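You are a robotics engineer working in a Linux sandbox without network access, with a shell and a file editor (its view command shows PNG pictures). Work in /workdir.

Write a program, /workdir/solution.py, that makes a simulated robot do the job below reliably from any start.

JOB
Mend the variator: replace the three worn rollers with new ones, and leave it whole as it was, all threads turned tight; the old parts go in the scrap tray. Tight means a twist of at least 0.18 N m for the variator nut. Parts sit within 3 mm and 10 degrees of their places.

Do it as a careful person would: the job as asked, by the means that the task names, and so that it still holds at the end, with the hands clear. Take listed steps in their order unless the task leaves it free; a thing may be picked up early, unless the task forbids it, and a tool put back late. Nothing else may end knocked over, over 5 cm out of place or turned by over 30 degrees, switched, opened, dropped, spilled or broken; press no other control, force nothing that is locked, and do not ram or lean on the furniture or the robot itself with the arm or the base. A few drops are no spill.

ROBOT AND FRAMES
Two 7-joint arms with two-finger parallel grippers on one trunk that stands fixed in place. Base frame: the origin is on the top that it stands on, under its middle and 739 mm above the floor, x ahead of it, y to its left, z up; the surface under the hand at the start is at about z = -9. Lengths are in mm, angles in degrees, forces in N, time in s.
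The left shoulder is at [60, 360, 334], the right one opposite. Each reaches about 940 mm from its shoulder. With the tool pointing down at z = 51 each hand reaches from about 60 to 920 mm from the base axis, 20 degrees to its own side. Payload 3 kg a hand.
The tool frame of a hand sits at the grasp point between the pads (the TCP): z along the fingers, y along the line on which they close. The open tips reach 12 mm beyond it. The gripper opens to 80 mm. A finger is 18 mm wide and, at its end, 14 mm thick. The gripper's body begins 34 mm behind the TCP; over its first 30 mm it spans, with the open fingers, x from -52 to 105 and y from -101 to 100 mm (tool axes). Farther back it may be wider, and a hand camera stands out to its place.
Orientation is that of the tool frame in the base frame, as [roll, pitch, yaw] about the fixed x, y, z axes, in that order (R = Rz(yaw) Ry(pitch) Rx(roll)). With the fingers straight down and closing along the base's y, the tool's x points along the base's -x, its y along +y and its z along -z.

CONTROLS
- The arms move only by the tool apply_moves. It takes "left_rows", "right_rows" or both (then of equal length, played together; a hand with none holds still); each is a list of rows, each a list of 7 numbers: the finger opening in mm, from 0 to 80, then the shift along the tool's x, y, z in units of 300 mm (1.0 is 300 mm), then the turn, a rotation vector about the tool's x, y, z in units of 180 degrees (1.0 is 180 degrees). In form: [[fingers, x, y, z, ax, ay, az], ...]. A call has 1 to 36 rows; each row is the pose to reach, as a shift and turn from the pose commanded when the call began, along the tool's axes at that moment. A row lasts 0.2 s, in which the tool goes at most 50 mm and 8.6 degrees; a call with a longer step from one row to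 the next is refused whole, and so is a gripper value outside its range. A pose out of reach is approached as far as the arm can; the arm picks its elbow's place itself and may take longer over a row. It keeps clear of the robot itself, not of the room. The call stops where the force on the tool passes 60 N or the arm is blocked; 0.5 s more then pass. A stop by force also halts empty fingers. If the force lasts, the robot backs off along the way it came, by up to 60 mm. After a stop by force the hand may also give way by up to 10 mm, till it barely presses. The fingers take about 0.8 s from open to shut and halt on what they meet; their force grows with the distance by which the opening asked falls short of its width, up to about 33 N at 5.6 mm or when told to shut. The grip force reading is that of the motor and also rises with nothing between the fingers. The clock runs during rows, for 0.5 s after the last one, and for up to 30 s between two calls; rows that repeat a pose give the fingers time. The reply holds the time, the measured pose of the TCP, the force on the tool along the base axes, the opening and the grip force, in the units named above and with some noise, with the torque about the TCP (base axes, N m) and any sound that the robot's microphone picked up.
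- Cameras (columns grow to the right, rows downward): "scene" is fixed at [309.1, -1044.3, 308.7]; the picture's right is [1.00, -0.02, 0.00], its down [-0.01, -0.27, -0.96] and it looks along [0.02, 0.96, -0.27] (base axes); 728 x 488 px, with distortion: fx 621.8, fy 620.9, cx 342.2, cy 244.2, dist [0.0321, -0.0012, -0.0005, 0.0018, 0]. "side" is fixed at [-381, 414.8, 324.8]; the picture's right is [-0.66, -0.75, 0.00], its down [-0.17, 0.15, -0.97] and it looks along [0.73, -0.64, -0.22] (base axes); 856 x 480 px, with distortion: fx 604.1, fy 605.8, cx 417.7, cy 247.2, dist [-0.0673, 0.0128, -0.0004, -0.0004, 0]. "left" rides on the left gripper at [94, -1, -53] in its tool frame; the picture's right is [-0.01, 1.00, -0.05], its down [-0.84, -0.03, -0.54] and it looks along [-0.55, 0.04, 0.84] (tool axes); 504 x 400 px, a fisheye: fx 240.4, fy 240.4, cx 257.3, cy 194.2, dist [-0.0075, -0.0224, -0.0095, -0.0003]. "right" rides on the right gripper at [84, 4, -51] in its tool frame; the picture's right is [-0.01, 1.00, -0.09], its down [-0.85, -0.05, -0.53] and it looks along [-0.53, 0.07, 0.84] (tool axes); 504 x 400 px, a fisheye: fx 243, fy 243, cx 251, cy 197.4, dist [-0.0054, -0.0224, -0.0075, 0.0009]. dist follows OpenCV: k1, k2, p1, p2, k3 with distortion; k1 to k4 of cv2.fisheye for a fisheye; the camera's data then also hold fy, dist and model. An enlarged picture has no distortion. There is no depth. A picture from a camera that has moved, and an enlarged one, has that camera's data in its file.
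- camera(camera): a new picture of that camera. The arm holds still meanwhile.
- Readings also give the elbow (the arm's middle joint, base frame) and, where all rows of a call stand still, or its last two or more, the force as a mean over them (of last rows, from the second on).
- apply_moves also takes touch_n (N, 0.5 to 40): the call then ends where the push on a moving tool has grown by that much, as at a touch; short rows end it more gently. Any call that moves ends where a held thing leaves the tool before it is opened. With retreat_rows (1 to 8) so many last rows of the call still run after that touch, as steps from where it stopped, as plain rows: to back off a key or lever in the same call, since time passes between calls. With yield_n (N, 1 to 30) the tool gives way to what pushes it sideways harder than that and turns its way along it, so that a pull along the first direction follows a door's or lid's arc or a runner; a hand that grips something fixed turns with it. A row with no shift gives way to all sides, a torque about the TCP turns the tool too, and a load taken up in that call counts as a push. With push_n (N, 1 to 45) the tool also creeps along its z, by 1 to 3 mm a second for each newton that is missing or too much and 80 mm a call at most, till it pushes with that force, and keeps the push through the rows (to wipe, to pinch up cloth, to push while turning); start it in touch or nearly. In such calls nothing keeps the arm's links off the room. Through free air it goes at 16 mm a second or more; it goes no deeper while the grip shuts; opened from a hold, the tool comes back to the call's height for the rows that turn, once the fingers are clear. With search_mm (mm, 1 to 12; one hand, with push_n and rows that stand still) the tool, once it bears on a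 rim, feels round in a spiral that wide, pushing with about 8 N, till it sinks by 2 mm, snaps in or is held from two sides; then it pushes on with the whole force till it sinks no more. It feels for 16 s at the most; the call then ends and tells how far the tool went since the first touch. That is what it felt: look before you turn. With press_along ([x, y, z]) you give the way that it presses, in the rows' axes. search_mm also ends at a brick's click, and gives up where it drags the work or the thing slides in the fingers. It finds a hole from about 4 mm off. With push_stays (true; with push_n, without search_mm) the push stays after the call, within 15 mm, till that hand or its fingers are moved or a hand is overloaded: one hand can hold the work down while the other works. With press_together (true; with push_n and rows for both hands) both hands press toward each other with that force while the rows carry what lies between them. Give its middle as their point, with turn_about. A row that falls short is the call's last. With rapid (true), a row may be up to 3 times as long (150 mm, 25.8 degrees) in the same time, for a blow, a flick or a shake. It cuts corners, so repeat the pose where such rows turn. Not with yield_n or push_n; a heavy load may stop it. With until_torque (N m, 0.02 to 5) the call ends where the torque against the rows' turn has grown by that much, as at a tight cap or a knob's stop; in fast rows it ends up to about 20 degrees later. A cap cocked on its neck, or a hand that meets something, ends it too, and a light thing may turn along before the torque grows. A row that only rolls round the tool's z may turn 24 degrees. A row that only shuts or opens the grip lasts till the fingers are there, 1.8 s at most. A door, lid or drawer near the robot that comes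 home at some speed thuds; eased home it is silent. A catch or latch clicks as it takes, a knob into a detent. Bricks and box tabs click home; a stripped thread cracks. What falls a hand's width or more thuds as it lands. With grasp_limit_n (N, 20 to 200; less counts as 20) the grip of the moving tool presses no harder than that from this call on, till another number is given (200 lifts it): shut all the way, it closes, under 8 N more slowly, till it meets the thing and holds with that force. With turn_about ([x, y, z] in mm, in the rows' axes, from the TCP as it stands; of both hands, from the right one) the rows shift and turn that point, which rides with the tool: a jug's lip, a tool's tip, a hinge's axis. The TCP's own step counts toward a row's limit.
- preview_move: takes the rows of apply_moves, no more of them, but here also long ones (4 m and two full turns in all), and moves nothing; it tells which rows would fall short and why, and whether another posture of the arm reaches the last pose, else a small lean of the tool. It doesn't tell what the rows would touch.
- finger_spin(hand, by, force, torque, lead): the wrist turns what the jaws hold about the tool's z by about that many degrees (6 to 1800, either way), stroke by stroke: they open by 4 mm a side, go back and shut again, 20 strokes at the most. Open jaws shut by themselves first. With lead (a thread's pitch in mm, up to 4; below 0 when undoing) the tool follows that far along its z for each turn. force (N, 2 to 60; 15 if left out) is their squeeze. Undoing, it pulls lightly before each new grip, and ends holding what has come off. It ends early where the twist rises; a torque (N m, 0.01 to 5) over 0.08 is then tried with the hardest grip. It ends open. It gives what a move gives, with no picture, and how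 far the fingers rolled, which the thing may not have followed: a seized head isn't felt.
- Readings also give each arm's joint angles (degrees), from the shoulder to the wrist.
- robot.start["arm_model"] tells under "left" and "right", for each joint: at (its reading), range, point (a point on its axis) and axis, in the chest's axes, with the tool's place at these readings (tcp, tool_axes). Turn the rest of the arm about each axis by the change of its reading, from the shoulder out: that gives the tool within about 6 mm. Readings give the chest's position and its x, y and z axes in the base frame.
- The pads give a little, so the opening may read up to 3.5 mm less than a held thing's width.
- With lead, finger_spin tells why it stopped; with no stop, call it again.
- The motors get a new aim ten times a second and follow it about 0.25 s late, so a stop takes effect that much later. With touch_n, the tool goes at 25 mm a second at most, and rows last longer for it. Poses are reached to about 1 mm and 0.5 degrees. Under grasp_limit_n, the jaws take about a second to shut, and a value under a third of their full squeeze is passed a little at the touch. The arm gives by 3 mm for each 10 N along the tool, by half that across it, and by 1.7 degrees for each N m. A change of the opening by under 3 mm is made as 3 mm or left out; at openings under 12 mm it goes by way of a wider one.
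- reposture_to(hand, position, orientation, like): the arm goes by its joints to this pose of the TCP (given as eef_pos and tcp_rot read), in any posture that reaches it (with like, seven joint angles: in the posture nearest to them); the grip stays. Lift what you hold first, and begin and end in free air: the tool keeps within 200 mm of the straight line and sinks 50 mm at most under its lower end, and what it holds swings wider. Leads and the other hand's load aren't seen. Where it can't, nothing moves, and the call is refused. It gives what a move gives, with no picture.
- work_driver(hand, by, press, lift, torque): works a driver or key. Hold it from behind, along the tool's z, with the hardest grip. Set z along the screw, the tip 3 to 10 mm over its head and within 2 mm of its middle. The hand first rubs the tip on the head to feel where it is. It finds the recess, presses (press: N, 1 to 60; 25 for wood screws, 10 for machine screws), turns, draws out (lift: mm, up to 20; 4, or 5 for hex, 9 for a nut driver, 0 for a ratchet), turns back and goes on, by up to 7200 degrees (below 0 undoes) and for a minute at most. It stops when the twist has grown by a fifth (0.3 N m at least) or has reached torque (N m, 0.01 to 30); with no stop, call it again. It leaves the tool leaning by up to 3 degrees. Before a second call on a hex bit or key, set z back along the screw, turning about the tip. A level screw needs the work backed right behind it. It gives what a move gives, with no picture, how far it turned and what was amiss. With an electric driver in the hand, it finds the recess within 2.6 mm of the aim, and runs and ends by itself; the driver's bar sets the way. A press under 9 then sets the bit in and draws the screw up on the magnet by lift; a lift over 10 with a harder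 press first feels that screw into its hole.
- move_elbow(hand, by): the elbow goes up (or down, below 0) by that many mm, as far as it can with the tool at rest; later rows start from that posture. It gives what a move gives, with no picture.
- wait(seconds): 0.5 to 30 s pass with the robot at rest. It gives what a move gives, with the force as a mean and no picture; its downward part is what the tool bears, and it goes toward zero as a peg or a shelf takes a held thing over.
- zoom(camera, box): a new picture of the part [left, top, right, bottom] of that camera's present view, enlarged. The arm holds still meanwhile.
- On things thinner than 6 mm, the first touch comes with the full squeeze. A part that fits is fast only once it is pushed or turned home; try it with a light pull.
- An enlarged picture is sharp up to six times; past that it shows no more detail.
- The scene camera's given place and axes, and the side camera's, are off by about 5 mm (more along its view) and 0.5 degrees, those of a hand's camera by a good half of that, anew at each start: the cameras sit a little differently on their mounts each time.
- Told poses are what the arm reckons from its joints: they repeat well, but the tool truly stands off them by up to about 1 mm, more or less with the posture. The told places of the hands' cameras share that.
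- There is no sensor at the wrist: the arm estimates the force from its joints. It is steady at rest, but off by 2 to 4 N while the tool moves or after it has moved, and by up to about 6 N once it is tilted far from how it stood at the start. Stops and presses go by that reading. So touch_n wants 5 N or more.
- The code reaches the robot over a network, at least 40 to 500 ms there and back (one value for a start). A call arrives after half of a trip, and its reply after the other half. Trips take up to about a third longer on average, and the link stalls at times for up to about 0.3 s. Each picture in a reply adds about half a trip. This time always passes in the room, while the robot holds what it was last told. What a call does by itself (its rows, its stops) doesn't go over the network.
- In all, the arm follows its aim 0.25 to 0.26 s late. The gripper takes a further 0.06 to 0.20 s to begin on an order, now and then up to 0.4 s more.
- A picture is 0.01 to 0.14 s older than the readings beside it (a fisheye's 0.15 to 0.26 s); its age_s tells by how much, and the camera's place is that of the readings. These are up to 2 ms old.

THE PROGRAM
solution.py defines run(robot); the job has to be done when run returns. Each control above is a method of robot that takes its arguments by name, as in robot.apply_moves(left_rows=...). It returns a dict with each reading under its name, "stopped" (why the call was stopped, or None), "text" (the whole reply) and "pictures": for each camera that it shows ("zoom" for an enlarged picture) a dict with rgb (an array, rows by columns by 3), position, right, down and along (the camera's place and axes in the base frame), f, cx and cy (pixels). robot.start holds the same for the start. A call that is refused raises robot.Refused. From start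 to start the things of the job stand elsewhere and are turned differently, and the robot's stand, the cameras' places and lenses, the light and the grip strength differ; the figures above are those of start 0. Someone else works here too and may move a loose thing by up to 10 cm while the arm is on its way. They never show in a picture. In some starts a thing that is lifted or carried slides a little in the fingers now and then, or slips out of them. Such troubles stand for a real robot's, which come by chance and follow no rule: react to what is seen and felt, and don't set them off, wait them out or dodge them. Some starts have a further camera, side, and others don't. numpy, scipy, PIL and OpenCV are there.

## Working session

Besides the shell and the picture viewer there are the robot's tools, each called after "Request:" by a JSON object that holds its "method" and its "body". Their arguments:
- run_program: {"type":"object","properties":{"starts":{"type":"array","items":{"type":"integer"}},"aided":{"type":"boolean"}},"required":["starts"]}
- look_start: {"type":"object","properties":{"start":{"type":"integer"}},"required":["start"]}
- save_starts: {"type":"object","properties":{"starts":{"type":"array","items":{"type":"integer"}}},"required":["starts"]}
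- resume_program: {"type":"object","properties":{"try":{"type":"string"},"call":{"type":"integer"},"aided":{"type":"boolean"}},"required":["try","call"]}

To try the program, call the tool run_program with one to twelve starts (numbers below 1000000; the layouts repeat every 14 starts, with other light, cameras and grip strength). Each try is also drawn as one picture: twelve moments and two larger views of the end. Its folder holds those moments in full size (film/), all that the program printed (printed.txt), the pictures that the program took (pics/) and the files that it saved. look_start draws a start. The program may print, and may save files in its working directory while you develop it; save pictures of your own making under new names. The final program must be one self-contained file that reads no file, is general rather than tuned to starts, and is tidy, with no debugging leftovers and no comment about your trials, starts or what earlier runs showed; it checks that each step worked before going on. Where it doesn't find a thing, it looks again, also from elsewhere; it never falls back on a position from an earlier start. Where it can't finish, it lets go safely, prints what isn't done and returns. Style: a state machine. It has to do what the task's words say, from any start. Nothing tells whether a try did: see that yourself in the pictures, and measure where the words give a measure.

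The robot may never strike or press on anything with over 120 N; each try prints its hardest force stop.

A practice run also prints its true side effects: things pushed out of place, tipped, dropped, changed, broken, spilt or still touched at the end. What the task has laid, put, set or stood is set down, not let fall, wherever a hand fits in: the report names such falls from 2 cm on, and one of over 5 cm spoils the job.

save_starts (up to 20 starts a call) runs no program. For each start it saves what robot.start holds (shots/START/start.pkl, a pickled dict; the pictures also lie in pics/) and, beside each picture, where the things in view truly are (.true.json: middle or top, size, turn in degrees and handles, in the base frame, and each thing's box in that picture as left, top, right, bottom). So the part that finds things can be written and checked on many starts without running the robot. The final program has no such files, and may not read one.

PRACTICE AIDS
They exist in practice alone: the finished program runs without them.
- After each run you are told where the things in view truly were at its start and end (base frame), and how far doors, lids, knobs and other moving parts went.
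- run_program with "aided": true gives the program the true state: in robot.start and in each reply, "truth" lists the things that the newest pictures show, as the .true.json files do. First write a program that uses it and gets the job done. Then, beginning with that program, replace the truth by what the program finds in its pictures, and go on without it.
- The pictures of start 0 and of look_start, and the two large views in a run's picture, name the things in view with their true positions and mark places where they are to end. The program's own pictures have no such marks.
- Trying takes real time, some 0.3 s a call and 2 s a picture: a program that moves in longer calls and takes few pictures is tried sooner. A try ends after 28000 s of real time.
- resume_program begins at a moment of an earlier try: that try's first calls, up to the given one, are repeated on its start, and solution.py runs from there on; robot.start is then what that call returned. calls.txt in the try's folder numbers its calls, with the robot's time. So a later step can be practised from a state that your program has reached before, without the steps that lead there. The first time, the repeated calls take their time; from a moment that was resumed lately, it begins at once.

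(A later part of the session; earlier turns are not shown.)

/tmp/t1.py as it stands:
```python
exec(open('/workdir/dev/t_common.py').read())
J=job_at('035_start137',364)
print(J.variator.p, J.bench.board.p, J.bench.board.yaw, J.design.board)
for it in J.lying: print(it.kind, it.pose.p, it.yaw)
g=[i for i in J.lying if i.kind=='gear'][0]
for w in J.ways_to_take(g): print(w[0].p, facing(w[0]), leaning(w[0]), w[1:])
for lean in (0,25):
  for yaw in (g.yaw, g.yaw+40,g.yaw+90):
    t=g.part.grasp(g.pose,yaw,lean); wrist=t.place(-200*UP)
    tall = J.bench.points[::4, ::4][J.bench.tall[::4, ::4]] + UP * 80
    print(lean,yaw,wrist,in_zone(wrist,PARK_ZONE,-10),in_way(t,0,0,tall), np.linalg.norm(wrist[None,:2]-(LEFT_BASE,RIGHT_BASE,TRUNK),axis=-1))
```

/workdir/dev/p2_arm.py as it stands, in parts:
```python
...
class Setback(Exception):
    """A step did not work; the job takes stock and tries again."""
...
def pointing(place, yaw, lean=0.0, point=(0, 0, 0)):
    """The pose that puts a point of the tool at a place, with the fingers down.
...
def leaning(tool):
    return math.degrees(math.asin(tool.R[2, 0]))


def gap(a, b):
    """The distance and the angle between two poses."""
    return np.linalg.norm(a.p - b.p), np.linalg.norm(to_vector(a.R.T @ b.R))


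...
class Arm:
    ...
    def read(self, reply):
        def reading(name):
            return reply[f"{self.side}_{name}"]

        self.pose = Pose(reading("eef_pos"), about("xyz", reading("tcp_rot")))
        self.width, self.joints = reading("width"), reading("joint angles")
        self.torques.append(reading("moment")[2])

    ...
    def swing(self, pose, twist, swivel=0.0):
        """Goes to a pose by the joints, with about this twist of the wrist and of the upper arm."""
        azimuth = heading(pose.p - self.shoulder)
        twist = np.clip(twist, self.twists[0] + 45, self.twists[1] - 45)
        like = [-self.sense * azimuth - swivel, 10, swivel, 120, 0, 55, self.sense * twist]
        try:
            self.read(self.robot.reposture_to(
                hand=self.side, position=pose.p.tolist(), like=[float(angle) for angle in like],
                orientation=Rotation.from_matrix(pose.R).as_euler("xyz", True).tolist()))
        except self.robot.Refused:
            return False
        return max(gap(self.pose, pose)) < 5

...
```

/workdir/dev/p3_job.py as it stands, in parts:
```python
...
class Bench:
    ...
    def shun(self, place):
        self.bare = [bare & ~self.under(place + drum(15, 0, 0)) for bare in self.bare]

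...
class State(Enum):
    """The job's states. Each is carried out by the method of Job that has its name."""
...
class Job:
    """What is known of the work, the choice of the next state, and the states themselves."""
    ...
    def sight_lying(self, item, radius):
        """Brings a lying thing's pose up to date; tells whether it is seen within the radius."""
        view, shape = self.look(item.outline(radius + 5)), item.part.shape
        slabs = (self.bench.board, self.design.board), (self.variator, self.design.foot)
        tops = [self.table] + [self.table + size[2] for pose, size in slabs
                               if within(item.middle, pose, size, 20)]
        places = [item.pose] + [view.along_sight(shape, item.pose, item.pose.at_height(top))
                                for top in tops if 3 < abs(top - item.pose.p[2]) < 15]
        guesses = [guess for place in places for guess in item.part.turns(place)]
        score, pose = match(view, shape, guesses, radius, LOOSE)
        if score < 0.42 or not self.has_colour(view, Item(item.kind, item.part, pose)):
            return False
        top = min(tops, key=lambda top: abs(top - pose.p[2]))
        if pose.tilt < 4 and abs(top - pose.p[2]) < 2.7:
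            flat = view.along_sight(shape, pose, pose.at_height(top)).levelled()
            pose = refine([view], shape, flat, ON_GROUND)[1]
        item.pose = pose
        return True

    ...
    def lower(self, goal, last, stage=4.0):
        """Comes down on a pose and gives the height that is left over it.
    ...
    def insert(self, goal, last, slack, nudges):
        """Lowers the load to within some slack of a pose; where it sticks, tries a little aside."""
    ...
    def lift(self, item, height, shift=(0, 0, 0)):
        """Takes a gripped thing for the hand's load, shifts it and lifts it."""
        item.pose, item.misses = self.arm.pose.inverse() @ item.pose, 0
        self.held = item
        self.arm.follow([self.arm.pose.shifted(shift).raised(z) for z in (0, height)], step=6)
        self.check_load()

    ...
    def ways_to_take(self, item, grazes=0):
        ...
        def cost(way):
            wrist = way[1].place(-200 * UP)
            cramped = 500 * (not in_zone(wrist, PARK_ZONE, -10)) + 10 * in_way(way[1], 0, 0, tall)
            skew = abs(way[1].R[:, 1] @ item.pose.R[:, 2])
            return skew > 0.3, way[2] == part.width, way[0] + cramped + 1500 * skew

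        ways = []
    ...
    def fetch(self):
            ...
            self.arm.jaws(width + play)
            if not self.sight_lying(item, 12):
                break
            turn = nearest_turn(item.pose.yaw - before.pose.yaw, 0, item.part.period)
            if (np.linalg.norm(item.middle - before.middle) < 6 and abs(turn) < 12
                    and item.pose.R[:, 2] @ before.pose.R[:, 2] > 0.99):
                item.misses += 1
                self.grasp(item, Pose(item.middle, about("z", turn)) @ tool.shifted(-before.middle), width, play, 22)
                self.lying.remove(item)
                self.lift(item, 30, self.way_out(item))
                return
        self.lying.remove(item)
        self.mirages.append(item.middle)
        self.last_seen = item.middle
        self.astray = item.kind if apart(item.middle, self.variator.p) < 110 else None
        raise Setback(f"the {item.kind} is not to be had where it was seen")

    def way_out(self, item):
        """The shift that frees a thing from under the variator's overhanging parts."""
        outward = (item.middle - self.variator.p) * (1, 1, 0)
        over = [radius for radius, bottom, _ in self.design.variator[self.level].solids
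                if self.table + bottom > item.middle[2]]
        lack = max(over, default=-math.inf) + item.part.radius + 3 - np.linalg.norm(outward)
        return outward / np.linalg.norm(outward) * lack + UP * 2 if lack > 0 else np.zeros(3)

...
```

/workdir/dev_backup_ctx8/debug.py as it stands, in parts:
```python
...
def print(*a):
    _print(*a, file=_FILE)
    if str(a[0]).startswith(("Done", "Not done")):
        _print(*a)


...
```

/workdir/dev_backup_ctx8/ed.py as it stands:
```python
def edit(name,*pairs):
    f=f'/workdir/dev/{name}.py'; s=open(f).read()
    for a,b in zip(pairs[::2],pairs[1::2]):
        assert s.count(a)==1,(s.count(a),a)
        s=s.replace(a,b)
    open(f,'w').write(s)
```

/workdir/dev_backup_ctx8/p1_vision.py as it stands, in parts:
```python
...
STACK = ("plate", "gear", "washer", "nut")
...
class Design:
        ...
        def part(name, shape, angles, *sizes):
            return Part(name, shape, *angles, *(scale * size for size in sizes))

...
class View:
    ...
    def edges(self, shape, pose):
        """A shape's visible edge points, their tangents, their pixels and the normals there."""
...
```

View /tmp/m.jpg

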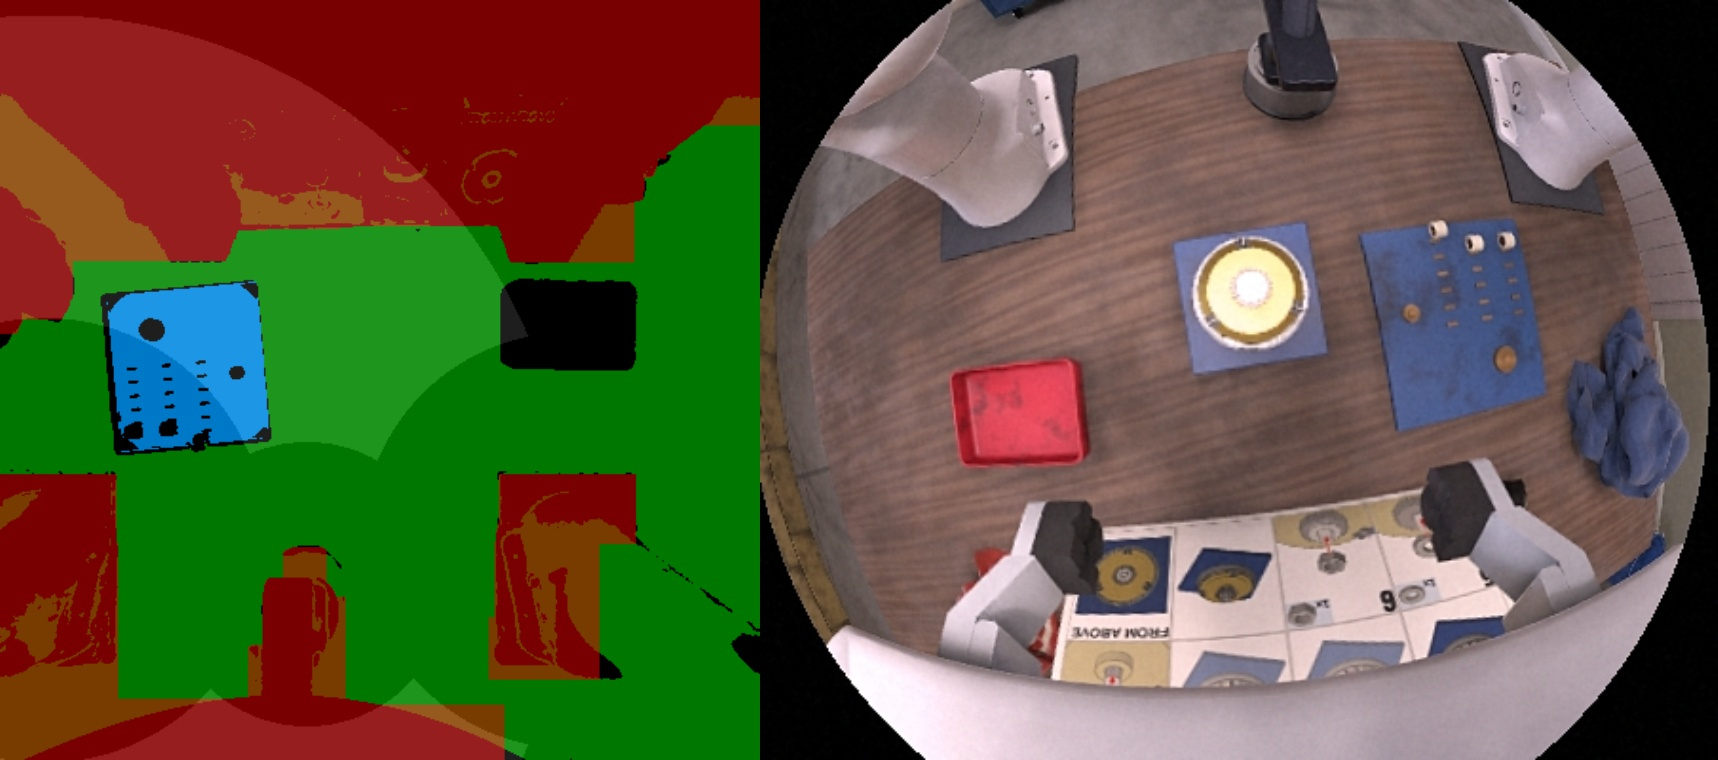

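```bash
cd /workdir && rm -rf dev_backup_ctx9 && mkdir dev_backup_ctx9 && cp dev/p*.py dev_backup_ctx9/ && cat dev/ed.py && python3 - <<'E'
import sys; sys.path.insert(0,'dev')
from ed import edit
edit('p3_job',
'''            skew = abs(way[1].R[:, 1] @ item.pose.R[:, 2])
            return skew > 0.3, way[2] == part.width, way[0] + cramped + 1500 * skew
''',
'''            if item.yaw is not None and gap(way[1], pointing(wrist, item.yaw))[1] < 4:
                cramped = 0
            skew = abs(way[1].R[:, 1] @ item.pose.R[:, 2])
            return skew > 0.3, way[2] == part.width, way[0] + cramped + 1500 * skew
''',
'''                self.lying.remove(item)
                self.lift(item, 30, self.way_out(item))
''',
'''                self.lying.remove(item)
                if item.kind in STACK and abs(leaning(tool)) > 5:
                    self.bench.shun(item.middle)
                self.lift(item, 30, self.way_out(item))
''')
edit('p2_arm',
'''        try:
            self.read(self.robot.reposture_to(
''','''        width = self.width
        try:
            self.read(self.robot.reposture_to(
''',
'''            return False
        return max(gap(self.pose, pose)) < 5
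''','''            return False
        if self.width < width - 5:
            raise Setback("the load has slipped out of the fingers")
        return max(gap(self.pose, pose)) < 5
''')
E
python3 /tmp/t1.py | head -10; cat dev/p1_vision.py
```

```text
def edit(name,*pairs):
    f=f'/workdir/dev/{name}.py'; s=open(f).read()
    for a,b in zip(pairs[::2],pairs[1::2]):
        assert s.count(a)==1,(s.count(a),a)
        s=s.replace(a,b)
    open(f,'w').write(s)
[259.82 -75.32  -4.76] [298.08 162.7   -4.76] 95.32699728397778 [204.6  213.25   8.55]
nut [247.04  79.12   3.79] -70.0
washer [324.44 102.15   3.79] -25.0
gear [170.25  67.68  -4.76] 20.0
[170.25  67.68   8.31] 19.963758323756394 0.0 (np.float64(37.07774364209358), 8)
[169.58  67.99  10.97] -25.036241676243606 25.0 (np.float64(37.07774364209358), 8)
[166.42  70.9   12.63] -220.0362416762436 0.0 (np.float64(37.07774364209358), 8)
[170.25  67.68   8.31] -130.0362416762436 0.0 (np.float64(37.07774364209358), 8)
[169.94  67.01  15.29] 64.9637583237564 24.999999999999996 (np.float64(37.07774364209358), 8)
0 20.0 [170.25  67.68 208.31] False 0 [312.42 441.66 183.21]
"""Mends a variator.

The left hand takes off the nut, washer, gear and ramp plate and lays them on the roller
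board, swaps the worn rollers for new ones, stacks the parts again and tightens the nut.
Things are found with the hand cameras: roughly by colour, then by fitting their edges.
Lengths are in mm and angles in degrees.
"""
import itertools
import math
from collections import Counter
from contextlib import suppress
from dataclasses import dataclass, replace
from enum import Enum, auto

import cv2
import numpy as np
from scipy.optimize import least_squares
from scipy.spatial.transform import Rotation


# ------------------------------------------------------------------------------ geometry

UP = np.array([0.0, 0.0, 1.0])


def about(axis, angle):
    return Rotation.from_euler(axis, angle, degrees=True).as_matrix()


def from_vector(vector):
    return Rotation.from_rotvec(vector, degrees=True).as_matrix()


def to_vector(matrix):
    return Rotation.from_matrix(matrix).as_rotvec(degrees=True)


def heading(vector):
    return math.degrees(math.atan2(vector[1], vector[0]))


def nearest_turn(angle, wanted, period=360.0):
    """The angle plus as many periods as bring it nearest to the wanted one."""
    return angle + period * round((wanted - angle) / period)


def apart(a, b):
    """Level distance between two points."""
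    return math.hypot(a[0] - b[0], a[1] - b[1])


class Pose:
    """A frame: its origin p, and its axes as the columns of R."""

    def __init__(self, p=(0, 0, 0), R=None):
        self.p = np.array(p, float)
        self.R = np.eye(3) if R is None else R

    def __matmul__(self, other):
        return Pose(self.p + self.R @ other.p, self.R @ other.R)

    def inverse(self):
        return Pose(-self.R.T @ self.p, self.R.T)

    def place(self, points):
        return np.asarray(points, float) @ self.R.T + self.p

    def shifted(self, shift):
        return Pose(self.p + shift, self.R)

    def raised(self, height):
        return self.shifted(UP * height)

    def at_height(self, z):
        return self.raised(z - self.p[2])

    def turned(self, axis, angle):
        return Pose(self.p, self.R @ about(axis, angle))

    def levelled(self):
        return Pose(self.p, about("z", self.yaw))

    @property
    def yaw(self):
        return heading((self.R[0, 0] + self.R[1, 1], self.R[1, 0] - self.R[0, 1]))

    @property
    def tilt(self):
        return math.degrees(math.acos(np.clip(self.R[2, 2], -1, 1)))


# ------------------------------------------------------------------ the variator's design

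def circle(radius, z, count):
    """Points on a level circle, and the tangents there."""
    a = np.arange(count) * 2 * math.pi / count
    return (np.c_[radius * np.cos(a), radius * np.sin(a), np.full(count, z)],
            np.c_[-np.sin(a), np.cos(a), np.zeros(count)])


def lines(start, end, count, angles, mirrored=False):
    """Points and tangents of a line that repeats at these angles about z."""
    start, span = np.array(start, float), np.subtract(end, start)
    points = start + span * ((np.arange(count)[:, None] + 0.5) / count)
    tangents = np.tile(span / np.linalg.norm(span), (count, 1))
    copies = [about("z", angle) @ np.diag([1, side, 1])
              for angle in angles for side in ((1, -1) if mirrored else (1,))]
    return np.vstack([points @ c.T for c in copies]), np.vstack([tangents @ c.T for c in copies])


def drum(radius, bottom, top):
    """Points that outline a cylinder on the z axis."""
    return np.vstack([circle(radius, bottom, 16)[0], circle(radius, top, 16)[0]])


class Shape:
    """A thing's edges, and the cylinders (radius, bottom, top) on its axis that hide them.

    A tube is a cylinder whose outline counts as an edge too. All of them are given in the
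    frame lie, if there is one.
    """

    def __init__(self, scale, curves, solids=(), tube=None, lie=None):
        self.points = scale * np.vstack([curve[0] for curve in curves])
        self.tangents = np.vstack([curve[1] for curve in curves])
        self.solids = scale * np.array(solids, float).reshape(-1, 3)
        self.tube = None if tube is None else scale * np.array(tube)
        self.lie = lie or Pose()
        self.middle = self.lie.place(self.points.mean(0))
        self.extent = np.linalg.norm(self.points - self.points.mean(0), axis=1).max()

    def seen_from(self, eye):
        """The edge points, and their tangents, that an eye at this place can see."""
        eye = self.lie.inverse().place(eye)
        rays = eye - self.points
        rise = np.where(np.abs(rays[:, 2]) < 1e-6, 1e-6, rays[:, 2])
        closest = -(self.points * rays)[:, :2].sum(1) / ((rays[:, :2] ** 2).sum(1) + 1e-9)
        seen = (rays[:, 2] > 0.3 * np.linalg.norm(rays, axis=1)) | (self.tube is not None)
        for radius, bottom, top in self.solids:
            ends = (np.array([[bottom], [top]]) - self.points[:, 2]) / rise
            enter, leave = np.maximum(ends.min(0), 0), ends.max(0)
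            inner = self.points + np.minimum(np.maximum(closest, enter), leave)[:, None] * rays
            seen &= (leave <= enter) | (np.hypot(inner[:, 0], inner[:, 1]) > radius)
        curves = [(self.points[seen], self.tangents[seen])]
        if self.tube is not None and apart(eye, (0, 0)) > 3 * self.tube[0]:
            radius, bottom, top = self.tube
            side = math.degrees(math.acos(radius / apart(eye, (0, 0))))
            curves.append(lines((radius, 0, bottom), (radius, 0, top), 12,
                                (heading(eye) - side, heading(eye) + side)))
        points, tangents = map(np.vstack, zip(*curves))
        return self.lie.place(points), tangents @ self.lie.R.T


@dataclass(eq=False)
class Part:
    """A loose part. Its frame sits in the middle of its underside."""
    name: str
    shape: Shape
    period: float   # the turn after which it looks the same
    grip: float     # the hand's yaw against the part's, in a grip on two flats
    facet: float    # the turn from one flat to the next
    seat: float     # height of its underside over the variator's foot
    height: float
    radius: float
    width: float    # across the faces that are gripped
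    tips: float     # height of the finger tips over its underside in that grip
    spare: float    # by how much they may be higher

    def turns(self, pose, most=100):
        """The pose, turned in small steps to all the ways that the part can look."""
        count = min(math.ceil(self.period * self.radius / 70), most)
        return [pose.turned("z", self.period * (k - count // 2) / count) for k in range(count)]

    def around(self, middle, axes):
        """The pose that has these axes and the part's middle at a place."""
        return Pose(middle - axes[:, 2] * self.height / 2, axes)

    def tumbled(self, middle, most):
        """The poses about a middle that are tilted by up to some angle, to any side."""
        tilts = [np.zeros(3)] + [tilt for angle in range(15, most + 1, 15)
                                 for tilt in circle(angle, 0, min(angle // 3 + 1, 20))[0]]
        return [pose for tilt in tilts for pose in self.turns(self.around(middle, from_vector(tilt)), 4)]

    def outline(self, pose, margin=0.0):
        return pose.place(drum(self.radius + margin, 0, self.height))

    def grasp(self, pose, yaw, lean=0.0):
        """The tool's pose in a grip from above, at about this yaw."""
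        heel = -np.clip(0.26 * lean, 0, 8)
        height = self.tips + (heel - PAD_CORNER[0]) * abs(math.sin(math.radians(lean)))
        tips = pose.place(UP * self.height / 2) + UP * (height - self.height / 2)
        yaw = nearest_turn(pose.yaw + self.grip, yaw, self.facet)
        return pointing(tips, yaw, lean, (heel, 0, FINGER_TIP))


FINGER_TIP = 12.2
PAD_CORNER = (-9.0, 0.0, FINGER_TIP)
STACK = ("plate", "gear", "washer", "nut")
SEATS = (0, 60, 120, 180, 240, 300)
POSTS = (30, 150, 270)
TRAY_SIZE, TRAY_FLOOR = (152, 120, 33), 3.0
TRAY_RIM = Shape(1.0, [lines((76, -48, 33), (76, 48, 33), 20, (0, 180)),
                       lines((60, -64, 33), (60, 64, 33), 26, (90, 270))])


class Design:
    """The variator's dimensions at a given scale. Its frame sits on the table, under the shaft."""

    def __init__(self, scale):
        self.scale = scale
        self.shaft_top, self.pitch, self.roller_length = 93.6 * scale, 1.75 * scale, 14.6 * scale
        self.foot = scale * np.array([145, 145, 12.3])
        self.board = scale * np.array([213, 222, 8.9])
        self.board_edges = Shape(scale, [lines((106.5, -105, 8.9), (106.5, 105, 8.9), 32, (0, 180)),
                                         lines((111, -100, 8.9), (111, 100, 8.9), 32, (90, 270))])
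        self.bulk = scale * np.vstack([drum(59, 35, 49), drum(52, 51, 61), drum(6, 71, 94)])

        def plate(z):
            top = z + 7.45
            return [circle(51.15, z + 2.45, 72), circle(42.1, z + 5.75, 60),
                    lines((41, 6.85, top), (51.3, 6.85, top), 6, POSTS, True),
                    lines((41, 2.5, top), (51.3, 2.5, top), 4, POSTS, True),
                    lines((41, 2.5, top), (41, 6.85, top), 3, POSTS, True)]

        def part(name, shape, angles, *sizes):
            return Part(name, shape, *angles, *(scale * size for size in sizes))

        teeth = range(5, 365, 15)
        hub = [circle(13.6, 16.0, 30), circle(6.9, 16.1, 20)]
        gear = [lines((19.75, 0.75, 8.6), (16.8, 1.65, 8.6), 2, teeth, True),
                lines((19.75, -0.5, 8.6), (19.75, 0.5, 8.6), 1, teeth), circle(7.05, 8.5, 36)]
        washer = [circle(13.6, 4.8, 56), circle(6.9, 4.8, 32)]
        nut = [lines((9.34, -5, 9.65), (9.34, 5, 9.65), 9, SEATS), circle(6.2, 9.65, 32)]
        self.parts = {p.name: p for p in (
            part("plate", Shape(scale, plate(0) + hub, [(13.1, 6, 15.7)]),
                 (120, 0, 18), 52.2, 16.2, 51.5, 27.3, 6.7, 5),
            part("gear", Shape(scale, gear), (15, 12.5, 15), 68.5, 8.6, 19.3, 38.6, 0.9, 4.5),
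            part("washer", Shape(scale, washer), (1, 0, 1), 77.1, 4.9, 13.7, 27.2, 0.7, 1.4),
            part("nut", Shape(scale, nut), (60, 30, 60), 82.0, 9.65, 10.8, 18.7, 1.5, 5))}

        ends = [circle(radius, side * z, count) for side in (-1, 1)
                for radius, z, count in ((9.2, 7.4, 40), (6.2, 7.4, 16))]
        core, tube = [(9.15, -7.35, 7.35)], (9.8, -5.8, 5.8)
        lying, standing = (Shape(scale, ends, core, tube, lie) for lie in
                           (Pose(UP * 9.8 * scale, about("x", -90)), Pose(UP * 7.4 * scale)))
        self.roller_patches = scale * drum(4, 11.7, 15.6), scale * drum(8, 12.5, 14.5)
        self.pinched_roller = Shape(scale, [circle(9, 0, 4)], core, tube, lying.lie)
        self.roller = part("roller", lying, (180, 90, 180), 35.6, 19.6, 12.2, 19.4, 4.5, 3.7)
        self.standing_roller = part("roller", standing, (1, 0, 1), 35.6, 14.8, 9.8, 19.4, 4.5, 7)

        body = [lines((72.4, -68, 11.8), (72.4, 68, 11.8), 32, (0, 90, 180, 270)),
                circle(58.8, 35.3, 72), circle(55.8, 49, 72), circle(53.05, 49, 72),
                circle(4.84, 93.6, 24)]
        solids = [(58, 32, 34.8), (5.8, 51, 91)]
        inside = [circle(9.37, 54.8, 20), lines((50, -7, 48.5), (50, 7, 48.5), 3, SEATS),
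                  lines((26, 8.65, 44.1), (48, 8.65, 44.1), 5, SEATS, True),
                  lines((26, 10.75, 44.1), (48, 10.75, 44.1), 5, SEATS, True),
                  lines((45, 2, 58.8), (52.15, 2, 58.8), 4, POSTS, True),
                  lines((45, 2, 50.3), (45, 2, 58.8), 3, POSTS, True),
                  lines((52.15, 2, 50.3), (52.15, 2, 58.8), 3, POSTS, True)]
        self.variator = [Shape(scale, body + inside, solids + [(55.3, 32, 42), (9.1, 41, 54.3)])]
        solids += [(55.3, 32, 48.5), (50.5, 52.3, 54.3), (41.5, 52.3, 57.6)]
        for name in STACK:
            p = self.parts[name]
            solids.append((p.width / 2 / scale, p.seat / scale, (p.seat + p.height) / scale))
            self.variator.append(Shape(scale, body + plate(52.3), solids))

    def seat(self, angle):
        """The pose of a roller in the seat at this angle. A lying roller's y is its axis."""
        return Pose(R=about("z", angle)) @ Pose((31.8 * self.scale, 0, self.roller.seat))

    def relief(self, level):
        """Points on what stands out of the variator, with so many parts on its shaft."""
        shape = self.variator[level]
        return np.vstack([shape.points, *(circle(r, top, 72)[0] for r, _, top in shape.solids)])


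# ------------------------------------------------------------------------------ pictures

def project(lens, points):
    """Pixels of points that are given in a camera's frame."""
    flat, depth = points[..., :2], points[..., 2:]
    if lens.get("model") == "fisheye":
        radius = np.linalg.norm(flat, axis=-1, keepdims=True) + 1e-9
        angle = np.minimum(np.arctan2(radius, depth), 1.3)
        bend = 1 + sum(k * angle ** (2 * i + 2) for i, k in enumerate(lens["dist"]))
        flat = flat / radius * angle * bend
    else:
        flat = flat / np.maximum(depth, 1.0)
    return flat * (lens["f"], lens.get("fy", lens["f"])) + (lens["cx"], lens["cy"])


def camera_pose(picture):
    axes = np.column_stack([picture["right"], picture["down"], picture["along"]])
    return Pose(picture["position"], Rotation.from_matrix(axes).as_matrix())


def sample(image, pixels, method=cv2.INTER_LINEAR, border=cv2.BORDER_REPLICATE):
    pixels = pixels.astype(np.float32)
    return cv2.remap(image, pixels[..., 0], pixels[..., 1], method, borderMode=border)


def edge_field(tone):
    """For each pixel the doubled direction across its edge, as a complex number up to 1 long."""
    slope = (cv2.Sobel(tone, -1, 1, 0) + 1j * cv2.Sobel(tone, -1, 0, 1)) / 8
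    doubled = (slope ** 2).sum(2)
    return doubled / (np.abs(doubled) + 0.009 ** 2)


class View:
    """A hand camera's picture, with the poses of camera and tool and the pixels that count."""

    def __init__(self, picture, camera, tool, opening):
        self.picture, self.camera, self.tool = picture, camera, tool
        self.rgb = np.asarray(picture["rgb"], np.float32)
        self.tone = cv2.GaussianBlur(np.sqrt(self.rgb / 255), (0, 0), 0.9)
        self.field = edge_field(self.tone)
        self.open = np.zeros(self.rgb.shape[:2], np.uint8)
        self.open[3:-3, 3:-3] = 1
        half = opening / 2
        for side in (1, -1):
            for outline in (((-0.5, -8), (15, -8), (-0.5, 12.5), (15, 12.5)),
                            ((4, -6), (17, -6), (10, -36), (29, -36))):
                self.hide(tool.place([(x, side * (half + y), z)
                                      for y, z in outline for x in (-10, 10)]))
        for y in range(-100, 100, 25):
            self.hide(tool.place(list(itertools.product((-25, 25), (y, y + 25), (-33, -60)))))

    def hide(self, points):
        hull = cv2.convexHull(np.clip(self.pixels(points), -9000, 9000).astype(np.int32))
        cv2.fillConvexPoly(self.open, hull, 0)

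    def discount(self, shape, pose):
        """Keeps a known thing's edges from counting for another thing."""
        for column, row in np.rint(self.edges(shape, pose)[2]).astype(int):
            self.field[row - 2:row + 3, column - 2:column + 3] = 0

    def pixels(self, points):
        return project(self.picture, self.camera.inverse().place(points))

    def shows(self, pixels):
        return sample(self.open, pixels, cv2.INTER_NEAREST, cv2.BORDER_CONSTANT) > 0

    def colour(self, points):
        """The median colour at these points, or None if they are hidden."""
        pixels = self.pixels(points)[None]
        colours = sample(self.rgb, pixels)[self.shows(pixels)]
        return np.median(colours, axis=0) if len(colours) else None

    def at_any_size(self, pose):
        """Poses along the line of sight, for a thing whose true size is not known yet."""
        return [pose.shifted((pose.p - self.camera.p) * percent / 100)
                for percent in (4, 2, 6, 0, 8, -2, 10, -4, 12)]

    def along_sight(self, shape, pose, guess, plumb=False):
        """The pose moved along the line of sight, till it is plumb or level with a guess."""
        sight = pose.place(shape.middle) - self.camera.p
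        normal = sight * (1, 1, 0) if plumb else UP
        miss = guess.place(shape.middle) - pose.place(shape.middle)
        return pose.shifted(sight * (miss @ normal) / (sight @ normal))

    def edges(self, shape, pose):
        """A shape's visible edge points, their tangents, their pixels and the normals there."""
        points, tangents = shape.seen_from(pose.inverse().place(self.camera.p))
        pixels = self.pixels(pose.place(points))
        along = self.pixels(pose.place(points + 0.1 * tangents)) - pixels
        normals = along[:, ::-1] * (-1, 1) / (np.linalg.norm(along, axis=1, keepdims=True) + 1e-9)
        shown = self.shows(pixels[None])[0] if len(points) else []
        return points[shown], tangents[shown], pixels[shown], normals[shown]


class Chart:
    """A square patch of a view, redrawn to scale on the x-y plane of a frame."""

    def __init__(self, view, frame, half, cell):
        self.frame, self.cell, self.middle = frame, cell, math.ceil(half / cell)
        self.points = self.point(*np.indices((2 * self.middle + 1,) * 2))
        pixels = view.pixels(self.points)
        self.rgb, self.open = sample(view.rgb, pixels), view.shows(pixels)
        self.tone = cv2.GaussianBlur(sample(view.tone, pixels), (0, 0), 0.6)

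    def point(self, row, column):
        cells = np.stack([column - self.middle, row - self.middle, 0 * row], -1)
        return self.frame.place(cells * self.cell)

    def contrast(self):
        """How much each cell differs from what is usual around it."""
        usual = cv2.medianBlur((255 * self.tone).astype(np.uint8), 31) / 255
        return np.linalg.norm(self.tone - usual, axis=2)


# ------------------------------------------------------------------------ finding things

BLUE, RED, YELLOW = (2, 0), (0, 1), (1, 2)      # the two channels whose ratio tells the colour
ON_GROUND, LOOSE = (2, 2, 0.05, 0.05, 0.05, 10), (6, 6, 8, 8, 8, 10)        # spreads of a pose


def ramp(values, low, high):
    return np.clip((values - low) / (high - low), 0, 1).astype(np.float32)


def tint(rgb, channel, other):
    return np.log((rgb[..., channel] + 4) / (rgb[..., other] + 4))


def peaks(scores, count, spacing):
    """The rows and columns of the highest scores that lie this many cells apart."""
    scores = scores.astype(np.float32)
    for _ in range(count):
        row, column = np.unravel_index(scores.argmax(), scores.shape)
        yield row, column
        cv2.circle(scores, (int(column), int(row)), int(spacing), -9, -1)


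def find_slabs(view, middle, half, colour, size, hole=0.0, count=1):
    """Boxes of a colour, with a round thing on them if a hole is given: (score, pose)."""
    chart, top = (Chart(view, Pose(middle).raised(z), half, 2.5) for z in (0, size[2]))
    shown = (chart.open & top.open).astype(np.float32)
    tints = [tint(layer.rgb, *colour) for layer in (chart, top)]
    coloured = ramp(np.minimum(*tints) - np.percentile(tints[0][chart.open], 40), 0.17, 0.4) * shown
    reach = int(math.hypot(*size[:2]) / 2 / chart.cell) + 10
    y, x = (np.indices((2 * reach + 1,) * 2) - reach) * chart.cell

    def share(region, least):
        kernel = region.astype(np.float32) / region.sum()
        sums = [cv2.filter2D(a, -1, kernel, borderType=cv2.BORDER_CONSTANT)
                for a in (coloured, shown)]
        return sums[0] / np.maximum(sums[1], least)

    core = share(np.hypot(x, y) < 0.7 * hole, 0.3) if hole else 0
    yaws = range(0, 90 if size[0] == size[1] else 180, 3)
    scores = []
    for yaw in yaws:
        c, s = math.cos(math.radians(yaw)), math.sin(math.radians(yaw))
        beyond = np.maximum(abs(c * x + s * y) - size[0] / 2, abs(c * y - s * x) - size[1] / 2)
        scores.append(share((abs(beyond + 10) < 10) & (np.hypot(x, y) >= hole), 0.7)
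                      - share(abs(beyond - 8) < 8, 0.3) - 0.35 * core)
    best, turn = np.max(scores, 0), np.argmax(scores, 0)
    return [(best[cell], Pose(chart.point(*cell), about("z", yaws[turn[cell]])))
            for cell in peaks(best, count, 30)]


def find_blobs(view, middle, half, radius, count):
    """The places where something of about this radius stands out from what is around it."""
    chart = Chart(view, Pose(middle), half, radius / 5)
    odd = ramp(chart.contrast(), 0.03, 0.25)
    distance = np.hypot(*(np.indices((21, 21)) - 10))
    core, ring = distance <= 4, abs(distance - 9) <= 1
    scores = cv2.filter2D(odd, -1, core / core.sum() - 1.5 * ring / ring.sum()) * chart.open
    return [chart.point(*cell) for cell in peaks(scores, count, 8) if scores[cell] > 0.12]


def search(view, shape, guesses, radius, cell, count=1, spacing=2.0):
    """Slides each guessed pose over the level within a radius; gives the best-matching poses."""
    middle = guesses[0].place(shape.middle)
    chart = Chart(view, Pose(middle), radius + 1.6 * shape.extent + 10, cell)
    field = (edge_field(chart.tone) * chart.open).astype(np.complex64)
    span = int(radius / cell)
    eye = view.camera.p

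    def on_chart(points):
        landed = eye + (points - eye) * ((middle[2] - eye[2]) / (points[:, 2:] - eye[2]))
        return (landed - middle)[:, :2] / cell + chart.middle

    scores = []
    for guess in guesses:
        points, tangents = shape.seen_from(guess.inverse().place(eye))
        spots = on_chart(guess.place(points))
        along = (on_chart(guess.place(points + 0.1 * tangents)) - spots) @ (1, 1j)
        wanted = (-np.exp(-2j * np.angle(along))).astype(np.complex64)
        total = np.zeros((2 * span + 1,) * 2, np.float32)
        for (x, y), direction in zip(np.rint(spots).astype(int), wanted):
            if span <= min(x, y) and max(x, y) < len(field) - span:
                total += (field[y - span:y + span + 1, x - span:x + span + 1] * direction).real
        scores.append(total / max(len(points), 20))
    best, which = np.max(scores, 0), np.argmax(scores, 0)
    return [guesses[which[row, column]].shifted(cell * np.array([column - span, row - span, 0]))
            for row, column in peaks(best, count, spacing / cell)]


def edge_offsets(view, pixels, normals, reach):
    """How far along each normal the nearest clear edge lies, in pixels, and how clear it is."""
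    steps = np.arange(-math.ceil(reach) - 1, math.ceil(reach) + 1.1, 0.5)
    line = pixels[:, None] + steps[:, None] * normals[:, None]
    sideways = (normals[:, ::-1] * (-1, 1))[:, None]
    profile = sum(sample(view.tone, line + k * sideways, cv2.INTER_CUBIC) for k in (-1.5, 0, 1.5))
    slope = np.linalg.norm(profile[:, 2:] - profile[:, :-2], axis=2) / 3
    before, here, after, steps = slope[:, :-2], slope[:, 1:-1], slope[:, 2:], steps[2:-2]
    merit = here * (here > before) * (here >= after) * np.exp(-(steps / reach) ** 2)
    best = np.arange(len(pixels)), merit.argmax(1)
    curve = np.minimum(before[best] - 2 * here[best] + after[best], -1e-9)
    offsets = steps[best[1]] + np.clip(0.25 * (before[best] - after[best]) / curve, -0.3, 0.3)
    return offsets, ramp(merit[best], 0.004, 0.02)


def agreement(view, shape, pose):
    """The share of a shape's visible edges that a view shows."""
    points, _, pixels, normals = view.edges(shape, pose)
    if len(points) < 20:
        return 0.0
    columns, rows = np.rint(pixels).astype(int).T
    return float((view.field[rows, columns] * np.conj(normals @ (1, 1j)) ** 2).real.mean())


def refine(views, shape, pose, spread, axes=None):
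    """Fits a shape's edges to some views: (their agreement with the two best ones, the pose).

    spread tells how far the pose may be off along and about each of the given axes.
    """
    axes = np.eye(3) if axes is None else axes
    pivot = pose.place(shape.middle)
    stiffness = np.diag(1 / np.array(spread, float) ** 2)

    def moved(change):
        turn = from_vector(axes @ change[3:])
        return Pose(pivot + axes @ change[:3] + turn @ (pose.p - pivot), turn @ pose.R)

    change = np.zeros(6)
    for reach in (2.0, 1.4, 1.0, 0.7, 0.5, 0.4):
        targets = []
        for view in views:
            points, _, pixels, normals = view.edges(shape, moved(change))
            per_mm = view.picture["f"] / max(view.camera.inverse().place(pivot)[2], 1.0)
            if len(points) >= 20:
                offsets, clear = edge_offsets(view, pixels, normals, max(reach * per_mm, 1.5))
                targets.append((view, points, pixels + offsets[:, None] * normals, normals / per_mm,
                                clear, np.full(len(points), max(reach, 1.5 / per_mm))))
        if not targets:
            return 0.0, pose
        clear, reaches = (np.concatenate([target[k] for target in targets]) for k in (4, 5))

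        def misses(trial):
            placed = moved(trial)
            return np.concatenate([((view.pixels(placed.place(points)) - found) * across).sum(1)
                                   for view, points, found, across, *_ in targets])

        for _ in range(3):
            miss = misses(change)
            slopes = np.column_stack([(misses(change + d) - miss) * 100 for d in np.eye(6) / 100])
            weighted = slopes.T * clear / (1 + (3 * miss / reaches) ** 2) / 0.3 ** 2
            change = change - np.linalg.solve(weighted @ slopes + stiffness,
                                              weighted @ miss + stiffness @ change)
    scores = sorted(agreement(view, shape, moved(change)) for view in views)
    return np.mean(scores[-2:]), moved(change)


def match(view, shape, guesses, radius, spread, axes=None, cell=0.4):
    """The best fit of a shape near any of the guessed poses: (score, pose)."""
    fits = [refine([view], shape, pose, spread, axes)
            for pose in search(view, shape, guesses, radius, cell, count=3)]
    return max(fits, key=lambda fit: fit[0])


def triangulate(view, views, shape, pose):
    """Fits a shape that was found in one view to all the views: (score, pose)."""
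    deeper = [view.along_sight(shape, pose, pose.raised(z)) for z in range(-12, 13)]
    pose = max(deeper, key=lambda trial: sum(max(agreement(other, shape, trial), 0) ** 2
                                             for other in views if other is not view))
    return refine(views, shape, pose, LOOSE)


def tray_score(view, pose):
    """How well a view shows the scrap tray's rim at a pose."""
    guesses = [guess.turned("z", turn) for guess in view.at_any_size(pose) for turn in (0, -2, 2)]
    return match(view, TRAY_RIM, guesses, 10, (3, 3, 10, 1, 1, 3), cell=0.8)[0]


def calibrate(mount, sightings):
    """The camera's true mount and the variator's scale and pose, from views all round it.

    Each sighting is a view, and the pose in it of the design at scale 1.
    """
    tip = Pose(UP * Design(1.0).shaft_top)
    first = sightings[0][1] @ tip

    def unpack(v):
        return (mount @ Pose(v[:3], from_vector(v[3:6])), 1 + v[6],
                Pose(first.p + v[7:10], from_vector(v[10:]) @ first.R))

    def misses(v):
        true_mount, scale, top = unpack(v)
        rows = [v[:3] / (1.5, 1.5, 8.0), v[3:6] / 0.3]
        for view, pose in sightings:
            seen = view.camera.inverse() @ pose @ tip
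            seen = view.tool @ true_mount @ Pose(scale * seen.p, seen.R)
            rows += [(seen.p - top.p) / 0.3, to_vector(seen.R @ top.R.T) / 0.15]
        return np.concatenate(rows)

    true_mount, scale, top = unpack(least_squares(misses, np.zeros(13), loss="soft_l1").x)
    return true_mount, scale, top.levelled().raised(-scale * tip.p[2])
```

```bash
cd /workdir && python3 - <<'E'
import sys; sys.path.insert(0,'dev')
from ed import edit
edit('p3_job',
'''        print("  on shaft", name, round(pose.p[2] - self.table - part.seat, 2))
''','',
'''            print("  slid", round(slid, 1))
''','',
'''        print("  CAL", mount.p - arm.mount.p, round(scale, 4), variator.p, round(error, 2))
''','',
'''                print("  no way")
''','',
'''        print(state.name)
''','',
'''        self.fits = fits
''','')
edit('p1_vision',
'''The left hand takes off the nut, washer, gear and ramp plate and lays them on the roller
board, swaps the worn rollers for new ones, stacks the parts again and tightens the nut.
Things are found with the hand cameras: roughly by colour, then by fitting their edges.
Lengths are in mm and angles in degrees.
''','''The left hand takes off the nut, washer, gear and ramp plate and lays them on free places,
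swaps the worn rollers for new ones, stacks the parts again and tightens the nut. A variator
that stands where the hand cannot lean over it is slid nearer for the work, and back after it.
Things are found with the hand's camera: roughly by colour, then by fitting their edges.

The job is a state machine: Job.next_state picks a State from what is known of the work, and
a state that fails its checks raises a Setback, which leads to State.RECOVER.
Lengths are in mm and angles in degrees.
''')
edit('debug',
'''Job.next_state, Job.__init__ = _spy_next_state, _spy_init
''','''Job.next_state, Job.__init__ = _spy_next_state, _spy_init


def _named(state):
    method = getattr(Job, state.name.lower())

    def call(self):
        print(state.name)
        return method(self)
    setattr(Job, state.name.lower(), call)


for _state in State:
    if _state is not State.DONE:
        _named(_state)
''')
E
awk 'length>100{print FILENAME":"FNR": "$0}' dev/p1_vision.py dev/p2_arm.py dev/p3_job.py
```

```text
dev/p1_vision.py:186:         return [pose for tilt in tilts for pose in self.turns(self.around(middle, from_vector(tilt)), 4)]
dev/p2_arm.py:166:         """Goes up and into the free space. A cramped arm stretches for that, or goes by its joints."""
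dev/p2_arm.py:186:         halfway = Pose((start.p + end.p) / 2, start.R @ from_vector(to_vector(start.R.T @ end.R) / 2))
dev/p3_job.py:105:                 & self.avoids(self.tall, drum(110, 0, 0)) & in_zone(self.points, WORK_ZONE, margin + 8))
dev/p3_job.py:325:         places, play = ([self.variator], 0.3) if self.measured else (view.at_any_size(self.variator), 8)
dev/p3_job.py:359:         return (pose if travel else pose.at_height(guess.p[2])) if score > 0.3 and in_place else None
dev/p3_job.py:461:         """Sights the load; gives the tool's pose that has it on the variator's axis, at its foot."""
dev/p3_job.py:506:         grips = [pointing(start.p + UP * 63.3 * scale, arm.easy_yaw(start.p) + turn, lean, UP * FINGER_TIP)
dev/p3_job.py:507:                  for lean in ((-12, 0) if by_idle_arm else (0, -12)) for turn in (0, -35, 35, 70, 105)]
dev/p3_job.py:508:         ways = [[grip.at_height(self.table + CLEAR), grip, goal @ start.inverse() @ grip] for grip in grips]
dev/p3_job.py:543:         """Grips on a lying thing that have room, or nearly, best first: (tool pose, width, play)."""
dev/p3_job.py:547:         rated = [(100 + abs(turn) + 200 * rank, part.grasp(item.pose, usual + turn, lean), part.width, 8)
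dev/p3_job.py:551:             rated += [(turn / 2 + abs(lean - LEAN), pointing(item.middle + UP * 1.3, yaw + turn, lean, PAD_CORNER),
dev/p3_job.py:557:                               .place(design.roller.shape.points) for angle in self.seats_with(WORN, NEW)),
dev/p3_job.py:571:             if len(ways) == 5 or any(gap(tool, way[0])[1] < (40 if width == part.width else 5) for way in ways):
dev/p3_job.py:596:                 self.variator, _ = self.find_blue(wide, design.variator[self.level], design.foot, 62)
dev/p3_job.py:628:         on_gear = pointing(variator.p + UP * (gear.seat + gear.height + FINGER_TIP), facing(arm.pose))
dev/p3_job.py:695:         item.pose, item.yaw = Pose(self.bench.ground(item.pose.p), item.pose.R).levelled(), facing(goal)
dev/p3_job.py:709:                 colours = [view.colour(seat.place(self.design.roller_patches[0])) for seat in places.values()]
dev/p3_job.py:752:         self.tray = next((pose for score, pose in slabs if score + tray_score(wide, pose) > 1.28), None)
dev/p3_job.py:789:         arm.travel([[pointing(tray.p + UP * 260, heading(arm.shoulder - tray.p), 33, arm.mount.p)]], 0)
dev/p3_job.py:819:         item, roller = Item(kind, self.design.parts.get(kind, self.design.standing_roller), pose), self.design.roller
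dev/p3_job.py:829:         in_stack = apart(item.middle, self.variator.p) < 6 and item.pose.p[2] < self.table + item.part.seat - 2
dev/p3_job.py:843:                     score, pose = refine([view], part.shape, search(view, part.shape, part.turns(pose), 2, 0.5)[0], LOOSE)
dev/p3_job.py:848:             score, pose = refine(views, design.roller.shape, self.variator @ design.seat(angle), (3, 3, 2, 1, 1, 3))
dev/p3_job.py:887:                     if not self.bench.is_tall(place) or any(apart(item.middle, p) < 5 for p in earlier):
dev/p3_job.py:903:         item = max(self.strays() or [item for item in self.lying if item.kind == self.wanted()], key=ease)
dev/p3_job.py:910:                 tool, width, play = ways[self.arm.travel([[way[0].raised(50), way[0]] for way in ways], hover)]
dev/p3_job.py:920:                 self.grasp(item, Pose(item.middle, about("z", turn)) @ tool.shifted(-before.middle), width, play, 22)
dev/p3_job.py:945:         goal = pointing(seat.p + UP * self.held.part.height / 2, seat.yaw, LEAN, self.held.middle * (1, 0, 1))
dev/p3_job.py:957:         yaw = nearest_turn(self.variator.yaw + facing(item.pose.inverse()), self.work_yaw(), part.period)
dev/p3_job.py:965:         self.insert(in_line.raised(part.seat - 1.5), height - part.seat + 1.5, 2.8 if item.kind == "plate" else 11.5, TURNED)
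dev/p3_job.py:1045:                  f"not back on the shaft: {', '.join(STACK[self.level:])}": self.level == len(STACK),
dev/p3_job.py:1079:     print(f"Not done: {'; '.join(job.undone())}." if job.undone() else "Done: the variator is mended.")
```

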